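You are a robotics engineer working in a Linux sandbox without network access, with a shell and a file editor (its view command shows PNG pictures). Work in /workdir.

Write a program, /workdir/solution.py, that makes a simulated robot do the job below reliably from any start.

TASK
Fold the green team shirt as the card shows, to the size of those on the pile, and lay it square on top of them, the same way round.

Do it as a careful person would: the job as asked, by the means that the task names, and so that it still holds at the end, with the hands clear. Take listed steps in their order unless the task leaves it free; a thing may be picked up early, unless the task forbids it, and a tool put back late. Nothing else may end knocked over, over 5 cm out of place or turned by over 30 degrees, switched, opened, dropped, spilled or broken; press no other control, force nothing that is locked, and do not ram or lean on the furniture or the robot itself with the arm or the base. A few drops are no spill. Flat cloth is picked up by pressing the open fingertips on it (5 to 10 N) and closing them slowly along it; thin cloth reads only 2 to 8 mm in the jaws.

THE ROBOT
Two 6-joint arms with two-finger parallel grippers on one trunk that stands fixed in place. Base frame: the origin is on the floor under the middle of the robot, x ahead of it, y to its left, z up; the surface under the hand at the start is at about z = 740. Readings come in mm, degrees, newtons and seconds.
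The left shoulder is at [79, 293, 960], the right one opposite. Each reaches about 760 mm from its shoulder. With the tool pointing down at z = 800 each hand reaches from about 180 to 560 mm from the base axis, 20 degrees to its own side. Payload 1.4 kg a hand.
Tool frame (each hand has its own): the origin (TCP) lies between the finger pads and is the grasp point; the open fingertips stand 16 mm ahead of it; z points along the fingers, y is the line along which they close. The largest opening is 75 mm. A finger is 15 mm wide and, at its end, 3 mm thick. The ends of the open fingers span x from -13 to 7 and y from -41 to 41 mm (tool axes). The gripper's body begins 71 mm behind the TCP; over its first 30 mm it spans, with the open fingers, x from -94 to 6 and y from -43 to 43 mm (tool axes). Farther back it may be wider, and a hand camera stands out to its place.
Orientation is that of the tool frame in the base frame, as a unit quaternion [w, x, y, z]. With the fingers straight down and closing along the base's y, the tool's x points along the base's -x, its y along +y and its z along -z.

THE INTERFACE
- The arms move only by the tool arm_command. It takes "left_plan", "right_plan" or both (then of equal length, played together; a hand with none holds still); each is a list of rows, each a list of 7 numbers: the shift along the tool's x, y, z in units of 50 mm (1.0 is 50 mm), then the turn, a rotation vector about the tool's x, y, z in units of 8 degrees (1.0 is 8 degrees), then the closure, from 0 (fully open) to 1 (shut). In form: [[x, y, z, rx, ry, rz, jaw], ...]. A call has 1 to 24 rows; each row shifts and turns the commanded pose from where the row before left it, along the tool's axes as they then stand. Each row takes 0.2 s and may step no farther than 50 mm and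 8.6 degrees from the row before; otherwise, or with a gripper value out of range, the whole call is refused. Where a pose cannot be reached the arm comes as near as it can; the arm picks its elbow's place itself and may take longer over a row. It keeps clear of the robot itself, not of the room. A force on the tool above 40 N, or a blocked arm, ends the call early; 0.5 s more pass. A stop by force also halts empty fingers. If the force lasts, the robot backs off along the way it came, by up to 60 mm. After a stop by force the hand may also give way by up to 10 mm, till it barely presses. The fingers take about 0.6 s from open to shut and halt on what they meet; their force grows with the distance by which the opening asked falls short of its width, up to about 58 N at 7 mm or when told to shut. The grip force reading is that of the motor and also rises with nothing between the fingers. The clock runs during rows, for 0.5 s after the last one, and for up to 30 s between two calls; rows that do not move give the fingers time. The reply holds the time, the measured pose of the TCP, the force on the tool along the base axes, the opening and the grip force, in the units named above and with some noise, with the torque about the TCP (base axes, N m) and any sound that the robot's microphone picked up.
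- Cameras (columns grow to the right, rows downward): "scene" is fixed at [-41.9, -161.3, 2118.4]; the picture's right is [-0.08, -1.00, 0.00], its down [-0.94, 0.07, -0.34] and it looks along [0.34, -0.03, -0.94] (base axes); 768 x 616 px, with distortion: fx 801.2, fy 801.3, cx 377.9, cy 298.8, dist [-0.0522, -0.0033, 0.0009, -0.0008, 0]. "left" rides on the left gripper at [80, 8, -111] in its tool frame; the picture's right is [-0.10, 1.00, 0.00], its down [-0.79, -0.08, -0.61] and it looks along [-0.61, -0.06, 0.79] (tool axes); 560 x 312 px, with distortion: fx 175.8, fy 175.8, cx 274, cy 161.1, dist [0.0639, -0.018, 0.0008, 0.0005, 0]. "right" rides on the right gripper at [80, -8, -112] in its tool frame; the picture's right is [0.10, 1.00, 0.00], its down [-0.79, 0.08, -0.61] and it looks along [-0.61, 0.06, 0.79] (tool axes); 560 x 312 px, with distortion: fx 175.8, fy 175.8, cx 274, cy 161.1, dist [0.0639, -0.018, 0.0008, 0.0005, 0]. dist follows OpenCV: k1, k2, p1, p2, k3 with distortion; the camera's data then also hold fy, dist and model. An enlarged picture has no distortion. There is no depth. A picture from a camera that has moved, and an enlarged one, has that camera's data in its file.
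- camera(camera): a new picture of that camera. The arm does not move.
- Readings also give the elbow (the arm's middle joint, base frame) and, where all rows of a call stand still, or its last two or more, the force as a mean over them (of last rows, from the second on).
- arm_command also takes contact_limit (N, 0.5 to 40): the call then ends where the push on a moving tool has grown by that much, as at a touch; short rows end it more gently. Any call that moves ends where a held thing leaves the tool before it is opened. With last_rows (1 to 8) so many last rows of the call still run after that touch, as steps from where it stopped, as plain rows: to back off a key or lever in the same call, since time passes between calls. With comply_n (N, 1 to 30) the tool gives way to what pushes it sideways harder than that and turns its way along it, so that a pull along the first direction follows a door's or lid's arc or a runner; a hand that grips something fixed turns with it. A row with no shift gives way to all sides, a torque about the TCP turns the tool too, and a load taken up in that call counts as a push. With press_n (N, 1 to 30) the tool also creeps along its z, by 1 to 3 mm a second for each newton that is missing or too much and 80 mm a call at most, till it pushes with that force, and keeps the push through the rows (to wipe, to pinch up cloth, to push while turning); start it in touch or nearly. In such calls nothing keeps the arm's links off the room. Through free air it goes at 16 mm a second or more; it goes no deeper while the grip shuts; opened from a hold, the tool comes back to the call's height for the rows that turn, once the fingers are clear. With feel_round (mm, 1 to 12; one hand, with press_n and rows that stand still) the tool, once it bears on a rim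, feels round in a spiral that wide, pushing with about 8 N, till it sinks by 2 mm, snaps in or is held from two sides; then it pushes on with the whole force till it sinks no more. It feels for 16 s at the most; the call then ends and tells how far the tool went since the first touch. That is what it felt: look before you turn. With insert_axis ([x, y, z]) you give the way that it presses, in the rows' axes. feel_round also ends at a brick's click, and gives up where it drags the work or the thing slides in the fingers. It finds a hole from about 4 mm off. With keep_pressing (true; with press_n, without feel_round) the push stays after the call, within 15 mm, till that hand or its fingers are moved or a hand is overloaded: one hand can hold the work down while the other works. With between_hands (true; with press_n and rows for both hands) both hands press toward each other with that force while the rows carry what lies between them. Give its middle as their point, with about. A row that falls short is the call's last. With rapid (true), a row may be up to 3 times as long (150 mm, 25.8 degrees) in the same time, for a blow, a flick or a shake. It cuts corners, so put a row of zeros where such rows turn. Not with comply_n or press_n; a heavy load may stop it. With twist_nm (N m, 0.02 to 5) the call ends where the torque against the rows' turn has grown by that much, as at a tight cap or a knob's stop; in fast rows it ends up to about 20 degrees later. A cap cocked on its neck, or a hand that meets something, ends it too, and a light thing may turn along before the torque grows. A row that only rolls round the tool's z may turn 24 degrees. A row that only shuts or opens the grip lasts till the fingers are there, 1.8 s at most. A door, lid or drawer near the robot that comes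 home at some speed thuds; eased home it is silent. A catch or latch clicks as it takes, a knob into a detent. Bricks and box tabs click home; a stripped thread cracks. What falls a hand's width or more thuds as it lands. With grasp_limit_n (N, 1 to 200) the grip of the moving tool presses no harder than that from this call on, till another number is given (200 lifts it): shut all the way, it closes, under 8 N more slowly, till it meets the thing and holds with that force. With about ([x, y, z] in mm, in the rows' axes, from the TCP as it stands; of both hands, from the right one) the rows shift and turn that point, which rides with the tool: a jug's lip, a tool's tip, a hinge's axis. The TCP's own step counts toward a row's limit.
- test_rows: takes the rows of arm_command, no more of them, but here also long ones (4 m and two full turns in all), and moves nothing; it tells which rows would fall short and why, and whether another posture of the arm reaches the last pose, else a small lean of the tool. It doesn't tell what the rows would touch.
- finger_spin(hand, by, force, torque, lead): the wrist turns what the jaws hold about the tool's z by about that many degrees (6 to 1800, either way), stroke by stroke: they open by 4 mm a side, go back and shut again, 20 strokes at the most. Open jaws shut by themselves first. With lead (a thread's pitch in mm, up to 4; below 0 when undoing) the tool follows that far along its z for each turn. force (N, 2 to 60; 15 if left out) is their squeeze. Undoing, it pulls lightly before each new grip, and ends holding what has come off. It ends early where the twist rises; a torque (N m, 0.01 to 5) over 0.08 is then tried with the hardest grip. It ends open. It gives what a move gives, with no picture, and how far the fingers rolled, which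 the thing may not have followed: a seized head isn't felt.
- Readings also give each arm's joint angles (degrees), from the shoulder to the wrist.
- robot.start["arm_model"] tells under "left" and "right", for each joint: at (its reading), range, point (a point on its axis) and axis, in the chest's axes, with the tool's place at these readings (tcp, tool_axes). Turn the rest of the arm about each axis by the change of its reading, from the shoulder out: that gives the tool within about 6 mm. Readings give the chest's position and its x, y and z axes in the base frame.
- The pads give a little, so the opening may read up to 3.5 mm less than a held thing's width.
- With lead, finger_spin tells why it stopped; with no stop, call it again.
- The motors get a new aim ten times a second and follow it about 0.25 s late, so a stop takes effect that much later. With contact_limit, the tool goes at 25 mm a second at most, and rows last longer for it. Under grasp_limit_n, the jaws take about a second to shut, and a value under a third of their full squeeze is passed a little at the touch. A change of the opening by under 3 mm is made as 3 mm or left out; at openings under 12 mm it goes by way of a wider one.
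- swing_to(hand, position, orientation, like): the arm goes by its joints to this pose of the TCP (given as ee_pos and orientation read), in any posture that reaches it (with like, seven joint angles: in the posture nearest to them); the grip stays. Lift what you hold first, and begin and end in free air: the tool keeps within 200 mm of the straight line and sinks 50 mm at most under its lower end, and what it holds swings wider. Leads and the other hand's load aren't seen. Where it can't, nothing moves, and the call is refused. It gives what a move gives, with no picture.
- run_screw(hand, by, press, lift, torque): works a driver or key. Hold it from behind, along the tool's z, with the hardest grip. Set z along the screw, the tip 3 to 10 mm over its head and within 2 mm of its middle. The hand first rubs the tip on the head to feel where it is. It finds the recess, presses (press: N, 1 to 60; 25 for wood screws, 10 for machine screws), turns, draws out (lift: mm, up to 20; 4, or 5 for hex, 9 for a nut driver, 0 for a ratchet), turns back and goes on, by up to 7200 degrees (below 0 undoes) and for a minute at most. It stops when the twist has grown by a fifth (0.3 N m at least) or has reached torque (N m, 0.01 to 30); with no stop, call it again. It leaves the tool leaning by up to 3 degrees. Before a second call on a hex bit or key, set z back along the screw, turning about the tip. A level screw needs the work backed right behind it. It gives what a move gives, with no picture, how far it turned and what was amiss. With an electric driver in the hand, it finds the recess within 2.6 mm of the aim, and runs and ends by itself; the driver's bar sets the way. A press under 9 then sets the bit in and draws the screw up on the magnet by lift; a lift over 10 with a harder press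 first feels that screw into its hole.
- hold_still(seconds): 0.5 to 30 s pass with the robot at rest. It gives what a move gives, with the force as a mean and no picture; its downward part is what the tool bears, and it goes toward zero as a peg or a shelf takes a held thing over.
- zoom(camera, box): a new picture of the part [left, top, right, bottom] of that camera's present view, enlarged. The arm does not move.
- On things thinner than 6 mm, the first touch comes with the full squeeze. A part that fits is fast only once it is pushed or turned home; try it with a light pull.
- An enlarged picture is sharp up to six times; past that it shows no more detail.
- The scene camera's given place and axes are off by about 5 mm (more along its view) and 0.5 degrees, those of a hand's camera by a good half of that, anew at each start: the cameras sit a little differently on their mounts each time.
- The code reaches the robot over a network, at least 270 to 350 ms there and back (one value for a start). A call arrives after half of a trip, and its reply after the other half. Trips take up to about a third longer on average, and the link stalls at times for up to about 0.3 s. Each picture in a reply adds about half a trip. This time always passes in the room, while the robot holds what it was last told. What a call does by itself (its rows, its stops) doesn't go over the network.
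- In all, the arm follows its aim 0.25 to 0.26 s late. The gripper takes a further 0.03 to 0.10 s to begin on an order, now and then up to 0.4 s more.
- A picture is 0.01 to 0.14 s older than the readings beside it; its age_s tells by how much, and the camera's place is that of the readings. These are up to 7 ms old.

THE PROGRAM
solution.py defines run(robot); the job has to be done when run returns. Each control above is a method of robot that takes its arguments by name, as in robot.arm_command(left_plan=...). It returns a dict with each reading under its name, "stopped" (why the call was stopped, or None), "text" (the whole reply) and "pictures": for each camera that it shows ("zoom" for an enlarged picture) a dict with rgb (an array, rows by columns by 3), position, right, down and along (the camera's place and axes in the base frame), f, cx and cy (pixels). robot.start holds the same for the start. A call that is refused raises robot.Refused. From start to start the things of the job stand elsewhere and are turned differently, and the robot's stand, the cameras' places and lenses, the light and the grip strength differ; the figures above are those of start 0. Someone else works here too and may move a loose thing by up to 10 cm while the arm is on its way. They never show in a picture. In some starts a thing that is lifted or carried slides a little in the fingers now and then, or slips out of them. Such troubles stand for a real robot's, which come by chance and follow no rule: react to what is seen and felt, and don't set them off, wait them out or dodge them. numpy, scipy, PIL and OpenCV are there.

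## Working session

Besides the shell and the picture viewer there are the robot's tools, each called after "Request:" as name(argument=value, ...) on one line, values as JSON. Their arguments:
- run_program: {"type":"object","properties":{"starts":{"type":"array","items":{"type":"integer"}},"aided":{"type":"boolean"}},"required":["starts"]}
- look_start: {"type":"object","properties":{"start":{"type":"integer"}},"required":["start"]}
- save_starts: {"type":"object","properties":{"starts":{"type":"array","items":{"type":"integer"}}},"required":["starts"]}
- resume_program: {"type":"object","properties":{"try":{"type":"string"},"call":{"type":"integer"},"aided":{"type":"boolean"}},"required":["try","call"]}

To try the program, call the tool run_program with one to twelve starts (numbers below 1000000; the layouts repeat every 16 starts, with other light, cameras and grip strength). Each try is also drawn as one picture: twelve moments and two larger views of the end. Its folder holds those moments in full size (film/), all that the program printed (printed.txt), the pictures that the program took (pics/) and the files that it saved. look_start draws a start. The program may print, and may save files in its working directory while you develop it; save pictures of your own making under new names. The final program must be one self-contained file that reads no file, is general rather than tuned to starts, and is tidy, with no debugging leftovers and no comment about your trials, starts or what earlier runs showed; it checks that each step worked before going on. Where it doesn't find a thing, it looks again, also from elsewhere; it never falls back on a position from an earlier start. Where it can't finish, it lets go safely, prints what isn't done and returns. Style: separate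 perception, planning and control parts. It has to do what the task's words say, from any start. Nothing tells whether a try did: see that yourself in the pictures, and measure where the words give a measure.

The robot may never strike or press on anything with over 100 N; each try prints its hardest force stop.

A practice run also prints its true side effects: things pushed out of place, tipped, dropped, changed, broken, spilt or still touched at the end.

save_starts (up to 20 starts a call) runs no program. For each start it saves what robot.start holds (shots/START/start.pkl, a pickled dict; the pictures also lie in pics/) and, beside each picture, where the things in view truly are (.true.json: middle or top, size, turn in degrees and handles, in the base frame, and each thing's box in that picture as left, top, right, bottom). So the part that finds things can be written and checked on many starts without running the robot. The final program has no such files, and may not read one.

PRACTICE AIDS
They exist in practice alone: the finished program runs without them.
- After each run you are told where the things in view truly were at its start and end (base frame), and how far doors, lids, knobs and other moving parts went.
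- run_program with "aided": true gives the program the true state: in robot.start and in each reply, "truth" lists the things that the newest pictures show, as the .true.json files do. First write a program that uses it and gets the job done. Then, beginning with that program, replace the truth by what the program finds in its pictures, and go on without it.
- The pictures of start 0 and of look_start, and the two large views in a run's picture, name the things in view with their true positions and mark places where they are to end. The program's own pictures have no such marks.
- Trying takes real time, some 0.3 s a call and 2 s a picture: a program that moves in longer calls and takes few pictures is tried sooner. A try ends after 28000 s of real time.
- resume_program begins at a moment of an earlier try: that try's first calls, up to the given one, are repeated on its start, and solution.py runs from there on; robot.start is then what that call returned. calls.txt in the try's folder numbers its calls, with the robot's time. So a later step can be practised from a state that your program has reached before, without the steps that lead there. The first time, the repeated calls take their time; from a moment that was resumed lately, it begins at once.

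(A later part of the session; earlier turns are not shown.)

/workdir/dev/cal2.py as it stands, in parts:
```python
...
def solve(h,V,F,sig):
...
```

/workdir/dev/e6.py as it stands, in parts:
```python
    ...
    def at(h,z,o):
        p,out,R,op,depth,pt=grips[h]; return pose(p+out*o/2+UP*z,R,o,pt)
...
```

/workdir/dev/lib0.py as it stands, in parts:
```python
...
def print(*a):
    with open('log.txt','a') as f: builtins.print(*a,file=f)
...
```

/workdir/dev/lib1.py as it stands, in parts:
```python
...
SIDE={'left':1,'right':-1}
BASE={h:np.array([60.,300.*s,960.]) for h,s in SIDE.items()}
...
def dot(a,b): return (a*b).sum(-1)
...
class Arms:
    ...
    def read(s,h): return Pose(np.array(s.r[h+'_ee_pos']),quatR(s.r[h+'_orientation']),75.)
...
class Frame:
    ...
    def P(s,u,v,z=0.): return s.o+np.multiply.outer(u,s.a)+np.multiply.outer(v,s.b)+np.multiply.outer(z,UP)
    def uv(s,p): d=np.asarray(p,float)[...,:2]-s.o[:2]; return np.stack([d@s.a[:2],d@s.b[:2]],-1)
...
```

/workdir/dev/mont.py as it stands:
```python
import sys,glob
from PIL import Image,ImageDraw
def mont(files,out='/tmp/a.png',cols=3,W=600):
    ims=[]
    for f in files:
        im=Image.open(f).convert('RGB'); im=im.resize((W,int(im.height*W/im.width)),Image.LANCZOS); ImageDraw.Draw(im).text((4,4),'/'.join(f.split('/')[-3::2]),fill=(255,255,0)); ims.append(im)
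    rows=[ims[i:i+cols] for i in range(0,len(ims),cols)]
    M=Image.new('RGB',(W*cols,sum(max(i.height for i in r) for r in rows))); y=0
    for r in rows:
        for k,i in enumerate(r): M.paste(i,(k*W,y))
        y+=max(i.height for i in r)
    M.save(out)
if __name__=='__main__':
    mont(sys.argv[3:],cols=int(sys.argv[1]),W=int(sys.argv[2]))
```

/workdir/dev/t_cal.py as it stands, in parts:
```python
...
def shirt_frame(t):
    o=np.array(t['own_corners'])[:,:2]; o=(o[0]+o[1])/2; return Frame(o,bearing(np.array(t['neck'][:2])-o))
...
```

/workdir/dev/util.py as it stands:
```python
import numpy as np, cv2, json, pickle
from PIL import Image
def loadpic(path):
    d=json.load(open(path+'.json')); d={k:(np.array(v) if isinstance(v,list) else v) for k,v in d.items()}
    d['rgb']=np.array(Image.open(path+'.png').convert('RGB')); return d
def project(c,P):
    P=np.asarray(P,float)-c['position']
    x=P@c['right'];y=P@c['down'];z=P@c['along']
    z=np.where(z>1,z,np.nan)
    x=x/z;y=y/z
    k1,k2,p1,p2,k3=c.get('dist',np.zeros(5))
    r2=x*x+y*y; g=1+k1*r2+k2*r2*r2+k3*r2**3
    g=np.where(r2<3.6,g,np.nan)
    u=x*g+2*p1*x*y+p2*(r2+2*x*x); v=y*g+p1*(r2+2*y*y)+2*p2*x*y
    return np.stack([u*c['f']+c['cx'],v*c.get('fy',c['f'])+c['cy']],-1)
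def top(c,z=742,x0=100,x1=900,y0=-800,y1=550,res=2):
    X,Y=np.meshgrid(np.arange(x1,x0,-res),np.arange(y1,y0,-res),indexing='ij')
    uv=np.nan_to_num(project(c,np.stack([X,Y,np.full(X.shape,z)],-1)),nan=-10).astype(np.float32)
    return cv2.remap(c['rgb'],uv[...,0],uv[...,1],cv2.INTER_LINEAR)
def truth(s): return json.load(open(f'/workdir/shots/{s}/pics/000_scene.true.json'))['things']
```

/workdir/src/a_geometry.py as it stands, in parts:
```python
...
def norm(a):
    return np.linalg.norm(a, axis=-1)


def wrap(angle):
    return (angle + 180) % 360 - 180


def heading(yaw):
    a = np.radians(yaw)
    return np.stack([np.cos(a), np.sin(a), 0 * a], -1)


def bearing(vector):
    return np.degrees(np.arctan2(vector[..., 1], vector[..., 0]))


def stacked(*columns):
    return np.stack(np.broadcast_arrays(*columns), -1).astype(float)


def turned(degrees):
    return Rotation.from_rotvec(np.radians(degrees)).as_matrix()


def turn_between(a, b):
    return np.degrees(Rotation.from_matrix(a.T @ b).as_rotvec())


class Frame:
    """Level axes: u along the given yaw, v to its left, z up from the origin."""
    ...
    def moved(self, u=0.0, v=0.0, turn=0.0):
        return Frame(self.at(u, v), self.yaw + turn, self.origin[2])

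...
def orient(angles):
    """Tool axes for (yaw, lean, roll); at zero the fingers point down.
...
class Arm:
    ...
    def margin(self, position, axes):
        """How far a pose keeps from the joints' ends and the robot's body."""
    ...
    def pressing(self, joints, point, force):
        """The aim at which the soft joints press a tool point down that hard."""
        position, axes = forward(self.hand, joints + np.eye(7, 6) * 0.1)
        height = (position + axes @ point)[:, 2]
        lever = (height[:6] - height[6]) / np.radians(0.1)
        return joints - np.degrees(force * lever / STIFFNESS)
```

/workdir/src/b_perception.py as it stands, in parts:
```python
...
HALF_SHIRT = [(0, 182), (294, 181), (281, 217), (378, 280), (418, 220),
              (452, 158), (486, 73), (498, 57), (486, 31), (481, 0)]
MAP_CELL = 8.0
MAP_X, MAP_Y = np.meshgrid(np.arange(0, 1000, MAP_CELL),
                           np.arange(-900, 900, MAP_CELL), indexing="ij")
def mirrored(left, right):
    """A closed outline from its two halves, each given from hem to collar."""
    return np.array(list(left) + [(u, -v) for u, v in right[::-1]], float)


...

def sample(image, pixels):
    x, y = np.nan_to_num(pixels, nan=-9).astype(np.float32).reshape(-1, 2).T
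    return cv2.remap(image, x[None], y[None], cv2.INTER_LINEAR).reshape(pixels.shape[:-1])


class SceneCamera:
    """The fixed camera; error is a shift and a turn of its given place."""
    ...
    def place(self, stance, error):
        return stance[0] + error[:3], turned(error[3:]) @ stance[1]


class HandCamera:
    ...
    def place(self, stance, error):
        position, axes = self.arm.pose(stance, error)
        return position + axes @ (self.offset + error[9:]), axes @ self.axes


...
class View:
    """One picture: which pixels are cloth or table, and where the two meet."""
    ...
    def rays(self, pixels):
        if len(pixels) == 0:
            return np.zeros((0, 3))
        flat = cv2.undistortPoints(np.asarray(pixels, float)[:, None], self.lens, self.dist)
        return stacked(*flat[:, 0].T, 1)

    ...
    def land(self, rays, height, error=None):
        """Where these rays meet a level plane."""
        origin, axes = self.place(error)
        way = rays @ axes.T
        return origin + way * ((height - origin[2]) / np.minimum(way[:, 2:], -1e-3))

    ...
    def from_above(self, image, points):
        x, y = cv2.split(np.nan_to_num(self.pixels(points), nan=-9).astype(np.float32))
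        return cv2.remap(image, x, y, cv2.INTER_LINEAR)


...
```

```bash
cd /workdir; cat >> src/b_perception.py <<'E'


def see_print(view, height):
    """The chest prints in a view, taken to lie level at about this height.

    Each is a frame at the print's disc, with u pointing away from its line of
    text, and the size of a pixel there.
    """
    red, green, blue = cv2.split(view.rgb)
    yellow = (blue < 0.55 * green) & (red > 0.92 * green) & (red > 70)
    _, _, stats, middles = cv2.connectedComponentsWithStats(yellow.astype(np.uint8))
    found = []
    for area, middle in zip(stats[1:, cv2.CC_STAT_AREA], middles[1:]):
        disc, right, below = view.land(view.rays(middle + np.eye(3, 2, -1)), height)
        pixel = np.sqrt(norm(np.cross(right - disc, below - disc)))
        if area < 12 or not 0.45 < area * pixel ** 2 / DISC_AREA < 1.8:
            continue
        ring = disc + np.array([[16], [26]])[..., None] * heading(np.arange(0, 360, 10))
        if view.from_above(view.greenness, ring)[1].mean() < 0.1:
            continue
        white, ground = np.median(view.from_above(view.pale, ring), 1)
        yaws = np.arange(0, 360, 2.0)
        reach, along = np.arange(-54, -17, 2.0), np.r_[-56:-19:2, 20:57:2]
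        grid = (disc + reach[:, None, None, None] * heading(yaws)[:, None]
                + along[:, None] * heading(yaws + 90)[:, None])
        ink = view.from_above(view.pale, grid.reshape(len(reach), -1, 3))
        ink = ink.reshape(len(reach), len(yaws), 2, -1).mean(-1) - ground
        line = (ink[7:12].mean(0) - np.maximum(ink[:3].mean(0), ink[-3:].mean(0))).min(-1)
        if white < ground + 30 or line.max() < 0.12 * (white - ground):
            continue
        ink = np.maximum(ink[:, line.argmax()] - 0.3 * line.max(), 0)
        right_end, left_end = reach @ ink / ink.sum(0)
        yaw = yaws[line.argmax()] + np.degrees((right_end - left_end) / 76)
        found.append((Frame(disc, yaw, height), pixel))
    return found


def locate_print(views, height, near, radius, doubt=15.0):
    """The frame of the print near a point, or None if no view shows one.

    Its height is found from the views too; doubt is how far from the given
    height it may be.
    """
    stiffness, pull = np.diag([0, 0, doubt ** -2.0]), UP * height / doubt ** 2
    facing = np.zeros(3)
    for view in views:
        for frame, pixel in see_print(view, height):
            if norm(frame.uv(near)) < radius:
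                way = frame.origin - view.place()[0]
                weight = 1 / (1 + pixel ** 2 + (dot(way, way) / 250 ** 2))
                across = weight * (np.eye(3) - np.outer(way, way) / dot(way, way))
                stiffness, pull = stiffness + across, pull + across @ frame.origin
                facing += weight * frame.u
    if not facing.any():
        return None
    disc = np.linalg.solve(stiffness, pull)
    return Frame(disc, bearing(facing), disc[2])
E
python - <<'E'
s=open('/workdir/src/b_perception.py').read()
s=s.replace("MAP_CELL = 8.0\n","DISC_AREA = 520.0\nMAP_CELL = 8.0\n")
open('/workdir/src/b_perception.py','w').write(s)
E
cat > dev/t_logo.py <<'E'
import sys,glob; sys.path.insert(0,'/workdir/dev')
from util import loadpic,truth
exec(open('/workdir/dev/t_cal.py').read().split("if __name__")[0])
E=[]
for d in sorted(glob.glob('runs/00[6-9]*')+glob.glob('shots/*')):
    k=int(d.split('start')[-1].split('/')[-1]); t=max([x for x in truth(k%16) if 'folded' in x['name']],key=lambda x:x['centre'][2]); P=Frame(t['centre'],t['yaw']+90,802)
    out=[]
    for c in ('scene','right'):
        v=View(SceneCamera(),loadpic(d+'/pics/000_'+c)); r=see_print(v,802)
        out.append([(P.uv(f.origin).round().tolist(),round(wrap(f.yaw-P.yaw),1),round(p,1)) for f,p in r])
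        if c=='scene' and len(r)==1: E.append([*P.uv(r[0][0].origin),wrap(r[0][0].yaw-P.yaw)])
    if len(out[0])!=1 or out[1] or 'shots' in d: print(d,out)
E=np.array(E); print(len(E),E.mean(0),E.std(0))
E
python dev/t_logo.py | cut -c1-150
```

```text
runs/006_start15 [[([-26.0, 7.0], -0.9, np.float64(1.2))], [([-19.0, 19.0], -1.0, np.float64(1.1))]]
runs/006_start18 [[], [([-27.0, 17.0], 1.8, np.float64(1.6))]]
runs/006_start2 [[([-33.0, -6.0], -1.2, np.float64(1.5))], [([-25.0, 15.0], 2.0, np.float64(1.7))]]
runs/006_start29 [[([-42.0, 6.0], -0.0, np.float64(1.5))], [([-24.0, -26.0], 1.1, np.float64(1.6))]]
runs/006_start31 [[([-32.0, 5.0], -0.7, np.float64(1.4))], [([-23.0, 37.0], 0.0, np.float64(1.6))]]
runs/006_start34 [[([-40.0, 1.0], -0.2, np.float64(1.3))], [([-22.0, 24.0], 2.7, np.float64(1.4))]]
runs/006_start45 [[([-32.0, 8.0], -1.1, np.float64(1.3))], [([-28.0, -6.0], 1.3, np.float64(1.6))]]
runs/006_start47 [[([-33.0, 7.0], -1.8, np.float64(1.6))], [([-22.0, 33.0], 1.0, np.float64(1.1))]]
runs/007_start14 [[([-37.0, 7.0], -0.2, np.float64(1.3))], [([-27.0, 27.0], -1.0, np.float64(1.8))]]
runs/007_start25 [[([-34.0, -10.0], -1.5, np.float64(1.3))], [([-11.0, 10.0], 2.4, np.float64(1.9))]]
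runs/007_start3 [[([-39.0, -5.0], -0.8, np.float64(1.4))], [([-65.0, 11.0], -5.1, np.float64(1.9))]]
runs/007_start30 [[([-34.0, -7.0], -0.3, np.float64(1.5))], [([-36.0, 30.0], -2.3, np.float64(2.0))]]
runs/007_start35 [[([-33.0, 12.0], -1.3, np.float64(1.4))], [([-65.0, 12.0], -4.7, np.float64(2.0))]]
runs/007_start51 [[([-27.0, -2.0], -1.5, np.float64(1.2))], [([-62.0, 16.0], -5.2, np.float64(1.6))]]
runs/007_start59 [[], []]
runs/007_start9 [[([-33.0, 1.0], -1.3, np.float64(1.2))], [([-1.0, 12.0], 2.2, np.float64(2.0))]]
runs/008_start18 [[], [([-27.0, 17.0], 1.8, np.float64(1.6))]]
runs/008_start2 [[([-33.0, -6.0], -1.2, np.float64(1.5))], [([-25.0, 15.0], 2.0, np.float64(1.7))]]
runs/008_start29 [[([-42.0, 6.0], -0.0, np.float64(1.5))], [([-24.0, -26.0], 1.1, np.float64(1.6))]]
runs/008_start34 [[([-40.0, 1.0], -0.2, np.float64(1.3))], [([-22.0, 24.0], 2.7, np.float64(1.4))]]
runs/008_start36 [[([-42.0, -1.0], -0.5, np.float64(1.2))], [([-41.0, 3.0], 1.1, np.float64(1.3))]]
runs/008_start4 [[([-25.0, -11.0], -0.8, np.float64(1.4))], [([-40.0, 11.0], 0.2, np.float64(1.3))]]
runs/008_start45 [[([-32.0, 8.0], -1.1, np.float64(1.3))], [([-28.0, -6.0], 1.3, np.float64(1.6))]]
runs/008_start50 [[([-31.0, 15.0], -1.4, np.float64(1.5))], [([-23.0, 8.0], 1.9, np.float64(1.4))]]
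runs/008_start52 [[([-42.0, 10.0], 0.1, np.float64(1.2))], [([-40.0, 7.0], 0.6, np.float64(1.3))]]
runs/008_start61 [[([-29.0, -6.0], -1.0, np.float64(2.7))], [([-28.0, -12.0], 0.9, np.float64(1.2))]]
runs/009_start18 [[], [([-27.0, 17.0], 1.8, np.float64(1.6))]]
runs/009_start2 [[([-33.0, -6.0], -1.2, np.float64(1.5))], [([-25.0, 15.0], 2.0, np.float64(1.7))]]
runs/009_start29 [[([-42.0, 6.0], -0.0, np.float64(1.5))], [([-24.0, -26.0], 1.1, np.float64(1.6))]]
runs/009_start34 [[([-40.0, 1.0], -0.2, np.float64(1.3))], [([-22.0, 24.0], 2.7, np.float64(1.4))]]
runs/009_start36 [[([-42.0, -1.0], -0.5, np.float64(1.2))], [([-41.0, 3.0], 1.1, np.float64(1.3))]]
runs/009_start4 [[([-25.0, -11.0], -0.8, np.float64(1.4))], [([-40.0, 11.0], 0.2, np.float64(1.3))]]
runs/009_start45 [[([-32.0, 8.0], -1.1, np.float64(1.3))], [([-28.0, -6.0], 1.3, np.float64(1.6))]]
runs/009_start50 [[([-31.0, 15.0], -1.4, np.float64(1.5))], [([-23.0, 8.0], 1.9, np.float64(1.4))]]
runs/009_start52 [[([-42.0, 10.0], 0.1, np.float64(1.2))], [([-40.0, 7.0], 0.6, np.float64(1.3))]]
runs/009_start61 [[([-29.0, -6.0], -1.0, np.float64(2.7))], [([-28.0, -12.0], 0.9, np.float64(1.2))]]
shots/0 [[], [([-31.0, 15.0], 3.2, np.float64(1.2))]]
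shots/1 [[([-33.0, -8.0], -0.9, np.float64(2.2))], [([-48.0, 35.0], -1.5, np.float64(1.9))]]
shots/10 [[([-33.0, -8.0], -1.2, np.float64(1.9))], [([-58.0, 2.0], -7.0, np.float64(1.5))]]
shots/11 [[([-29.0, 9.0], -1.6, np.float64(1.7))], []]
shots/12 [[([-32.0, -5.0], -0.9, np.float64(2.5))], []]
shots/13 [[([-31.0, 11.0], -1.3, np.float64(1.8))], []]
shots/14 [[([-37.0, 7.0], -0.2, np.float64(1.3))], [([-27.0, 27.0], -1.0, np.float64(1.8))]]
shots/15 [[([-26.0, 7.0], -0.9, np.float64(1.2))], [([-19.0, 19.0], -1.0, np.float64(1.1))]]
shots/2 [[([-33.0, -6.0], -1.2, np.float64(1.5))], [([-25.0, 15.0], 2.0, np.float64(1.7))]]
shots/3 [[([-39.0, -5.0], -0.8, np.float64(1.4))], [([-65.0, 11.0], -5.1, np.float64(1.9))]]
shots/4 [[([-25.0, -11.0], -0.8, np.float64(1.4))], [([-40.0, 11.0], 0.2, np.float64(1.3))]]
shots/5 [[([-38.0, -2.0], -0.4, np.float64(1.3))], [([-43.0, 10.0], -2.5, np.float64(1.3))]]
shots/6 [[([-40.0, -8.0], -0.6, np.float64(1.8))], [([-49.0, 4.0], -0.2, np.float64(1.3))]]
shots/7 [[([-43.0, 4.0], -0.7, np.float64(1.2))], [([-20.0, -4.0], 1.2, np.float64(1.4))]]
shots/8 [[([-32.0, 3.0], -1.0, np.float64(1.6))], [([-37.0, -23.0], -2.1, np.float64(1.6))]]
shots/9 [[([-33.0, 1.0], -1.3, np.float64(1.2))], [([-1.0, 12.0], 2.2, np.float64(2.0))]]
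56 [-33.7   2.   -0.9] [5.7 7.5 0.5]
```

```bash
cd /workdir; python dev/mont.py 3 600 runs/006_start18/pics/000_scene.png runs/007_start59/pics/000_scene.png runs/007_start59/pics/000_right.png shots/1{1,2,3}/pics/000_right.png
```

```text
(no output)
```

View /tmp/a.png

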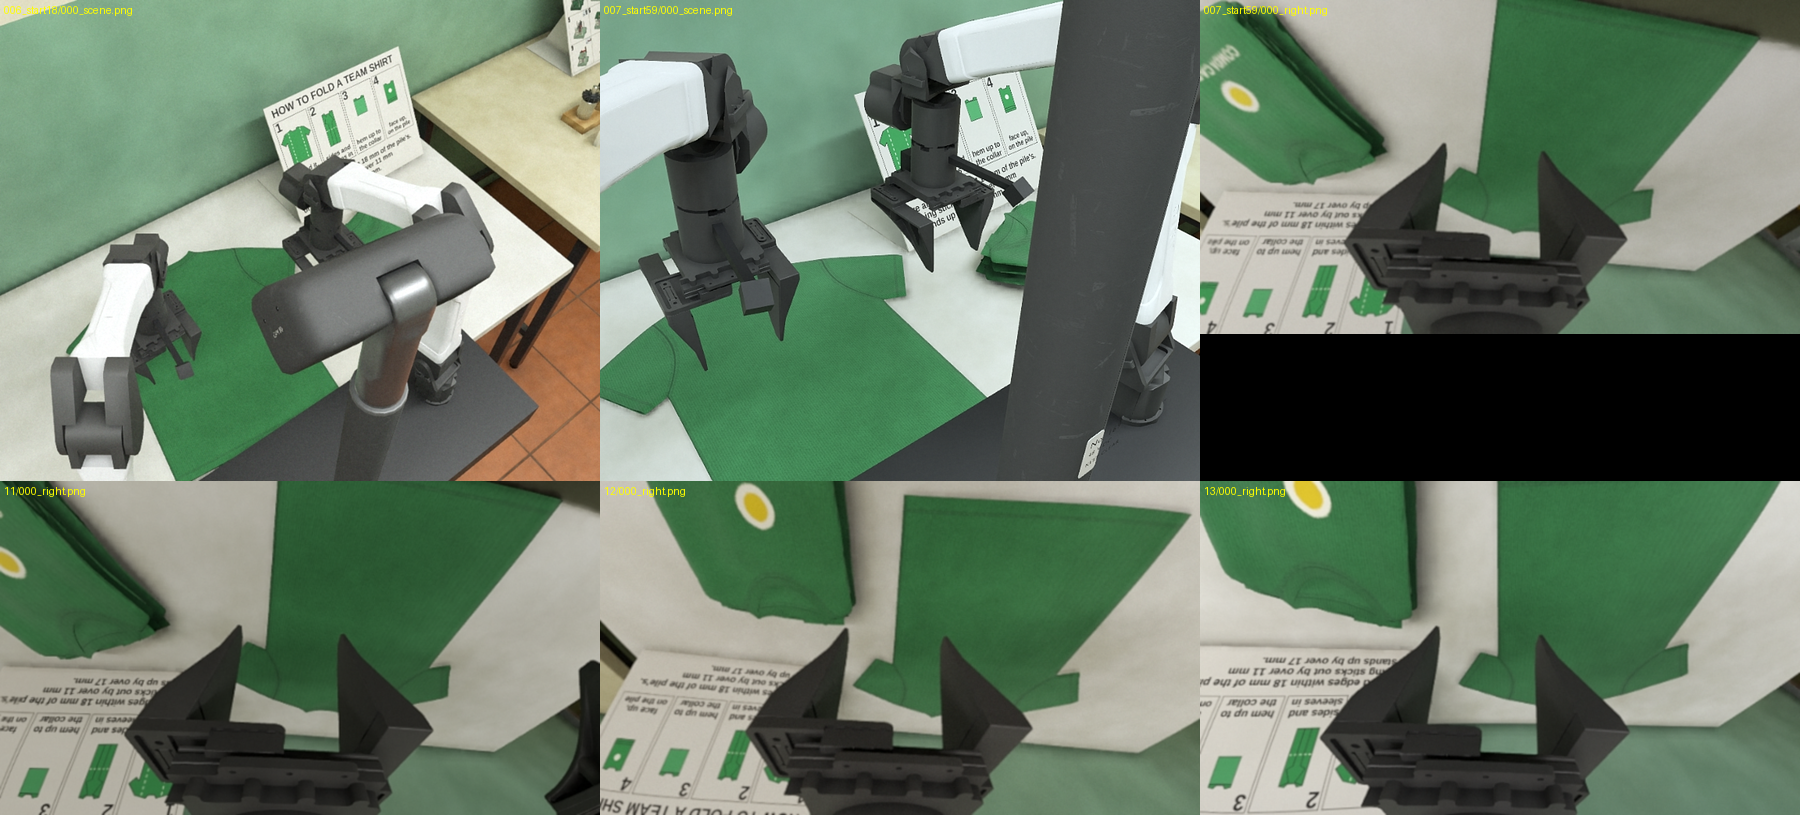

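```bash
cd /workdir; cat >> src/b_perception.py <<'E'


def mismatch(views, frame, outline, height, slack=12):
    """The areas in cm2 of bare table in an outline, and of cloth around it."""
    low = outline.min(0) - 90
    u, v = np.mgrid[low[0]:outline[:, 0].max() + 50:4, low[1]:outline[:, 1].max() + 90:4]
    inside = np.zeros(u.shape, np.uint8)
    cv2.fillPoly(inside, [np.round((outline - low)[:, ::-1] * 4).astype(np.int32)], 1, shift=4)
    brush = np.ones((slack // 2 + 1,) * 2, np.uint8)
    grid = frame.at(u, v, height - frame.origin[2])
    cloth = sum(view.from_above(view.cloth.astype(np.float32), grid) for view in views)
    table = sum(view.from_above(view.table.astype(np.float32), grid) for view in views)
    missing = (cv2.erode(inside, brush) > 0) & (table > cloth + 0.5)
    extra = (cv2.dilate(inside, brush) == 0) & (cloth > 0.5) & (table < 0.5)
    _, labels = cv2.connectedComponents((extra | (cv2.dilate(inside, brush) > 0)).astype(np.uint8))
    return 0.16 * missing.sum(), 0.16 * (extra & (labels == labels[inside > 0][0])).sum()
E
python - <<'E'
s=open('/workdir/src/b_perception.py').read()
s=s.replace('''def sample(image''','''def side_outline(hem, shoulder):
    """Half the outline of a shirt whose side is folded in to these widths."""
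    top = np.interp(shoulder, [73, 158], [486, 452])
    return [(0, hem), (280, (hem + 2 * shoulder) / 3), (top, shoulder)] + HALF_SHIRT[6:]


def strip_outline(size):
    """Both sides in; size is left hem, left shoulder, right hem, right shoulder."""
    return mirrored(side_outline(*size[:2]), side_outline(*size[2:])[:-1])


def packet_outline(size):
    """The folded shirt about its middle; size is its length and width."""
    u, v = np.divide(size, 2)
    half = [(-u, v - 12), (12 - u, v), (u - 30, v), (u - 10, v - 25), (u - 4, 50)]
    return mirrored(half, half)


def sample(image''')
open('/workdir/src/b_perception.py','w').write(s)
E
cat > src/c_planning.py <<'E'


# ---------------------------------------------------------------- planning

Pose = namedtuple("Pose", "position axes gap")
OPEN = 75.0
FOLDED = np.array([244.0, 215.0, 21.0])       # length, width, thickness
ROOM = 6.0                                    # the margin that a path should keep


def fingertips(axes):
    """The tool point with which the ends of the fingers meet the table."""
    return stacked(-3 - 10 * np.clip(6 * axes[..., 2, 0], -1, 1), 0, 16)


def blades(axes):
    """The middle of the fingers' long edges, as a tool point."""
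    return np.broadcast_to([-50.0, 0.0, -24.0], axes.shape[:-1])


def placed(point, axes, gap=OPEN, touch=fingertips):
    return Pose(point - dot(axes, touch(axes)[..., None, :]), axes, gap)


def shifted(pose, shift=0.0, gap=None):
    return Pose(pose.position + shift, pose.axes, pose.gap if gap is None else gap)


def pressed(arm, pose, force, touch=fingertips):
    """The aim that holds a pose against the table with that force."""
    joints = arm.pressing(arm.joints(pose.position, pose.axes), touch(pose.axes), force)
    return Pose(*arm.pose(joints), pose.gap)


def line(a, b, rows):
    turn = turn_between(a.axes, b.axes)
    return [Pose(a.position + s * (b.position - a.position), a.axes @ turned(s * turn),
                 a.gap + s * (b.gap - a.gap)) for s in np.arange(1, rows + 1) / rows]


def rows_between(a, b, step=49.0, turn=8.5):
    return int(max(norm(a.position - b.position) / step,
                   norm(turn_between(a.axes, b.axes)) / turn)) + 1


def swing(arm, a, b, rows=None):
    """A path through free air along which the joints move evenly."""
    rows = rows or rows_between(a, b, 42, 7.5)
    first, last = arm.joints(a.position, a.axes), arm.joints(b.position, b.axes)
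    return [Pose(*arm.pose(first + s * (last - first)), a.gap + s * (b.gap - a.gap))
            for s in np.arange(1, rows + 1) / rows]


def room(arm, path):
    return arm.margin(np.array([p.position for p in path]), np.array([p.axes for p in path])).min()


def steer(arm, points, wish, leeway, touch=fingertips):
    """The angles nearest to the wished ones at which the arm follows the points.

    leeway gives a step and a number of steps for each of yaw, lean and roll.
    """
    points = np.atleast_2d(points)
    steps = np.stack(np.meshgrid(*[np.arange(-n, n + 1) for _, n in leeway]), -1).reshape(-1, 3)
    angles = np.broadcast_to(wish, points.shape)[:, None] + steps * [s for s, _ in leeway]
    poses = placed(points[:, None], orient(angles), touch=touch)
    cost = dot(steps, steps) + 30 * np.maximum(ROOM - arm.margin(poses.position, poses.axes), 0)
    total, before = cost[0], []
    if len(points) > 1:
        jump = 4.0 * norm(steps[:, None] - steps) ** 2
        for here in cost[1:]:
            before.append((total[:, None] + jump).argmin(0))
            total = (total[:, None] + jump).min(0) + here
    choice = [total.argmin()]
    for links in before[::-1]:
        choice.insert(0, links[choice[0]])
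    return angles[np.arange(len(points)), choice]


def follow(points, angles, gap=0.0, touch=fingertips):
    return [placed(p, axes, gap, touch) for p, axes in zip(points, orient(angles))]


class Grip:
    """A pinch: one finger stays at the point, the other gathers cloth up to it."""

    def __init__(self, arm, point, outward, angles, opening, touch=fingertips):
        self.arm, self.point, self.opening, self.touch = arm, point, opening, touch
        self.angles, self.axes = angles, orient(angles)
        self.outward = self.axes[:, 1] * np.sign(self.axes[:, 1] @ outward)

    def pose(self, height=0.0, gap=None):
        gap = self.opening if gap is None else gap
        level = self.outward * [1, 1, 0]
        lift = height + abs(self.outward[2]) * gap / 2
        return placed(self.point + level * gap / 2 + UP * lift, self.axes, gap, self.touch)

    def approach(self):
        return [self.pose(75), self.pose(50), self.pose(28)]

    def closing(self, force):
        start, end = (pressed(self.arm, self.pose(0, gap), force, self.touch)
                      for gap in (self.opening, 0))
        return (line(self.pose(28), self.pose(), 3) + line(self.pose(), start, 2) + [start]
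                + line(start, end, 6) + [end] * 2)


def letting_go(end, onward, sweep, back):
    """Open away from the cloth, brush its gathered edge out and rise."""
    across = end.axes[:, 1] * np.sign(end.axes[:, 1] @ onward)
    opened = shifted(end, 15 * across + UP * max(0, -30 * across[2]), 30.0)
    swept = shifted(opened, sweep * onward)
    return (line(end, opened, 2) + [opened] + line(opened, swept, 3)
            + line(swept, shifted(swept, back + 45 * UP), 2))


def arc(start, end, rise, rows):
    """Points of a half turn from start to end; rise is 1 for a half circle."""
    angle = np.linspace(0, np.pi, rows + 1)[:, None]
    return (start + (end - start) * (1 - np.cos(angle)) / 2
            + UP * rise * norm(end - start) / 2 * np.sin(angle))


Flip = namedtuple("Flip", "grip carry release room")


def plan_flip(arm, shirt, side, start, end, opening, wish, leeway, rise, sweep, rows, bow=0.0):
    """Pinch the shirt at (u, v) on one side and turn that part over, inward."""
    inward = -side * shirt.v
    here, there = shirt.at(start[0], side * start[1]), shirt.at(end[0], side * end[1], end[2])
    first, = steer(arm, here - inward * opening / 2, wish, leeway[:2] + [(1, 0)])
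    last, = steer(arm, there + inward * (sweep + 12), [2 * shirt.yaw - first[0], wish[1], 20 * side], leeway)
    grip = Grip(arm, here, -inward, first, opening)
    points = arc(here + 8 * UP, there, rise, rows) + bow * np.sin(np.linspace(0, np.pi, rows + 1))[:, None] * shirt.u
    carry = follow(points, np.linspace(first, last, rows + 1))
    outward = heading(bearing(there - BASE[arm.hand]))
    back = -35 * outward * (norm(there - BASE[arm.hand]) > 500)
    release = letting_go(carry[-1], inward, sweep, back)
    return Flip(grip, carry, release, room(arm, grip.approach() + [grip.pose()] + carry + release))


def plan_sleeve(arm, shirt, side):
    """Take a sleeve by its cuff and lay it across, the shirt's side with it."""
    return plan_flip(arm, shirt, side, (359, 231), (359 + TUNE.du, FOLDED[1] - 231 - TUNE.over, 18), 46,
                     (shirt.yaw + 25 * side, 8, 0), [(5, 5), (8, 6), (8, 6)], TUNE.rise, 35, 16, TUNE.bow)


def plan_corner(arm, shirt, side):
    """Turn a corner of the hem in."""
    v = 182 - TUNE.cg
    return plan_flip(arm, shirt, side, (TUNE.cu, v), (TUNE.cu + TUNE.cdu, FOLDED[1] - v - TUNE.cover, 14), TUNE.cg + 20,
                     (shirt.yaw, -10, 0), [(5, 3), (5, 3), (8, 2)], TUNE.crise, TUNE.csweep, 9)


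def best_plan(planner, arms, shirt, side):
    """The plan for the arm on that side, or for the other if it has more room."""
    near, far = (planner(arms[hand], shirt, side) for hand in list(SIDE)[::side])
    return near if near.room >= min(far.room, ROOM - 2) else far


HEM_BITE = 32.0


def plan_hem_grips(arms, strip, across, lean):
    """Two pinches on the hem, the hands leaning apart to clear one another."""
    grips = {}
    for hand, side in SIDE.items():
        point = strip.at(HEM_BITE, across[hand])
        angles, = steer(arms[hand], point - 24 * strip.u, (strip.yaw - 90 * side, lean, 0),
                        [(1, 0), (1, 0), (3, 8)])
        grips[hand] = Grip(arms[hand], point, -strip.u, angles, 48)
    return grips


def plan_hem_path(grips, strip, u, v, z):
    """Carry both pinches along a path of their midpoint, the hem taut between."""
    half = norm(grips["left"].point - grips["right"].point) / 2 + TUNE.taut * np.clip(np.maximum.accumulate(z) / 60, 0, 1)
    paths = {}
    for hand, grip in grips.items():
        points = strip.at(u, v + SIDE[hand] * half, z)
        paths[hand] = follow(points, steer(grip.arm, points, grip.angles * [1, 1, 0],
                                           [(1, 0), (1, 0), (4, 12)]))
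    return paths


def hem_room(arms, shirt):
    grips = plan_hem_grips(arms, shirt, {"left": 80, "right": -80}, 22)
    return min(room(g.arm, g.approach() + [g.pose()]) for g in grips.values())
E
cat > dev/t_feas.py <<'E'
import sys,time; sys.path.insert(0,'/workdir/dev')
from util import truth
from types import SimpleNamespace
exec(open('/workdir/dev/t_cal.py').read().split("if __name__")[0]); exec(open('/workdir/src/c_planning.py').read())
TUNE=SimpleNamespace(du=4,over=0,rise=.4,bow=0,cg=24,cu=18,cdu=0,cover=0,crise=.8,csweep=22,taut=8)
arms={h:Arm(h) for h in SIDE}
for k in range(16):
    F=shirt_frame(truth(k)[0]); t0=time.time()
    for du in sorted({0,int(245-F.origin[0]),int(260-F.origin[0])}):
        G=F.moved(du); o=[]
        for s in (1,-1):
            for pl in (plan_corner,plan_sleeve):
                o.append('/'.join('%3.0f'%max(pl(arms[h],G,s).room,-99) for h in SIDE))
        print('%2d'%k,'%-28s'%G,'%4d'%du,' | '.join(o),'hem %.0f'%hem_room(arms,G))
print(time.time()-t0)
E
python dev/t_feas.py
```

```text
 0 x 240, y 64, turned 0.4         0   7/-40 |  10/-67 |   7/  7 | -10/ 12 hem 26
 0 x 244, y 64, turned 0.4         5  11/-41 |   7/-70 |   6/  7 | -13/ 10 hem 27
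 0 x 259, y 64, turned 0.4        20  10/-44 |  15/-77 |   9/  8 | -21/  2 hem 30
 1 x 246, y 136, turned -1.0     -13  15/-84 |  12/-99 |  10/  7 |   4/  1 hem 22
 1 x 258, y 136, turned -1.0       0  13/-87 |  14/-99 |   7/  4 |   8/ -4 hem 25
 1 x 259, y 135, turned -1.0       1  14/-87 |  14/-99 |   8/  3 |   7/ -4 hem 26
 2 x 194, y -13, turned -5.5       0   8/  3 |  12/ -4 |  -7/  1 | -30/  8 hem 3
 2 x 244, y -18, turned -5.5      50   3/  2 |   4/-27 | -18/ 11 | -52/  9 hem 23
 2 x 259, y -19, turned -5.5      65   6/ -1 |  12/-34 | -24/ 10 | -56/ 11 hem 34
 3 x 238, y 56, turned 3.3         0  11/-36 |  10/-66 |   5/  8 | -10/  8 hem 21
 3 x 244, y 56, turned 3.3         6  15/-36 |  11/-69 |   7/  7 | -13/  4 hem 27
 3 x 259, y 57, turned 3.3        21  13/-41 |   5/-72 |   6/  9 | -21/ 11 hem 30
 4 x 224, y 10, turned 11.9        0   1/-11 |   8/-45 |   2/ 10 | -11/ 10 hem 9
 4 x 244, y 14, turned 11.9       21   2/-19 |  15/-51 |  -1/  3 | -20/  8 hem 10
 4 x 259, y 17, turned 11.9       36   8/-21 |   9/-58 |  -1/  6 | -27/ 11 hem 25
 5 x 196, y 125, turned 4.4        0  -1/-66 |  10/-86 |   9/  7 |   8/  9 hem 4
 5 x 245, y 129, turned 4.4       49  15/-78 |  12/-99 |  10/  6 |  13/ -7 hem 20
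 5 x 260, y 130, turned 4.4       64  13/-82 |  18/-99 |  15/  1 |   4/-14 hem 23
 6 x 224, y 58, turned -5.6        0   9/-33 |  14/-51 |  -2/  2 | -10/ 11 hem 8
 6 x 244, y 56, turned -5.6       20  13/-36 |  13/-59 |  -2/  2 | -18/  9 hem 23
 6 x 259, y 54, turned -5.6       35  15/-40 |   3/-65 |   1/ -1 | -26/  6 hem 34
 7 x 204, y 213, turned -10.6      0   6/-99 |  22/-99 |   1/  1 |  16/ 10 hem 5
 7 x 244, y 205, turned -10.6     41  15/-99 |  11/-99 |  12/ -4 |  15/ -2 hem 13
 7 x 259, y 203, turned -10.6     56  13/-99 |  15/-99 |  11/ -7 |   6/ -8 hem 16
 8 x 246, y 54, turned 3.2       -35  15/-37 |  14/-69 |   8/  8 | -15/  4 hem 27
 8 x 261, y 55, turned 3.2       -20  14/-40 |   4/-72 |   5/  9 | -23/ 11 hem 30
 8 x 280, y 56, turned 3.2         0  15/-44 |  13/-84 |  -0/  6 | -31/  3 hem 34
 9 x 246, y 214, turned -11.3    -40  16/-99 |  13/-99 |   3/ -9 |  17/ -4 hem 13
 9 x 260, y 211, turned -11.3    -25  14/-99 |  13/-99 |  11/-11 |   9/-10 hem 14
 9 x 285, y 206, turned -11.3      0  33/-99 |  12/-99 |  17/-16 |  14/-20 hem 15
10 x 246, y -9, turned 14.9      -22   3/-13 |   9/-42 | -11/  7 | -26/  5 hem 7
10 x 261, y -5, turned 14.9       -7  10/-14 |  10/-50 | -13/ 10 | -32/ 14 hem 17
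10 x 268, y -3, turned 14.9        0   8/-17 |  12/-50 | -15/  9 | -35/  9 hem 24
11 x 200, y -66, turned -0.3       0   7/  5 |   4/  7 | -32/  4 | -52/ 11 hem 9
11 x 245, y -66, turned -0.3      45   7/  7 |  11/-12 | -43/ 12 | -71/  6 hem 27
11 x 260, y -66, turned -0.3      60   8/ 10 |   2/-20 | -45/ 10 | -78/ 15 hem 30
12 x 246, y 15, turned 0.9       -27  10/-17 |   6/-47 |  -1/  4 | -34/ 12 hem 33
12 x 261, y 15, turned 0.9       -12   9/-20 |  11/-54 |  -3/  7 | -39/  8 hem 37
12 x 272, y 15, turned 0.9         0  10/-19 |   9/-60 |  -2/  5 | -46/  3 hem 39
13 x 230, y 26, turned 5.9         0   5/-18 |  11/-51 |   3/  4 | -16/ 11 hem 8
13 x 244, y 27, turned 5.9        14  11/-23 |  13/-57 |  -2/  1 | -23/  3 hem 22
13 x 259, y 28, turned 5.9        29   9/-26 |  12/-61 |   0/  3 | -30/  9 hem 32
14 x 246, y 123, turned 8.9      -28   5/-73 |  15/-99 |  17/  5 |  13/-13 hem 18
14 x 261, y 125, turned 8.9      -13  14/-78 |  14/-99 |  15/ -1 |   5/-21 hem 21
14 x 274, y 127, turned 8.9        0  13/-82 |   5/-99 |  20/  3 |   0/-21 hem 24
15 x 201, y 22, turned 0.5         0   4/-12 |  10/-32 |   1/  7 |  -9/  8 hem 6
15 x 245, y 23, turned 0.5        44  11/-21 |   6/-50 |  -1/  3 | -30/  9 hem 33
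15 x 260, y 23, turned 0.5        59  10/-22 |  14/-57 |  -2/  5 | -36/  9 hem 36
0.11024785041809082
```

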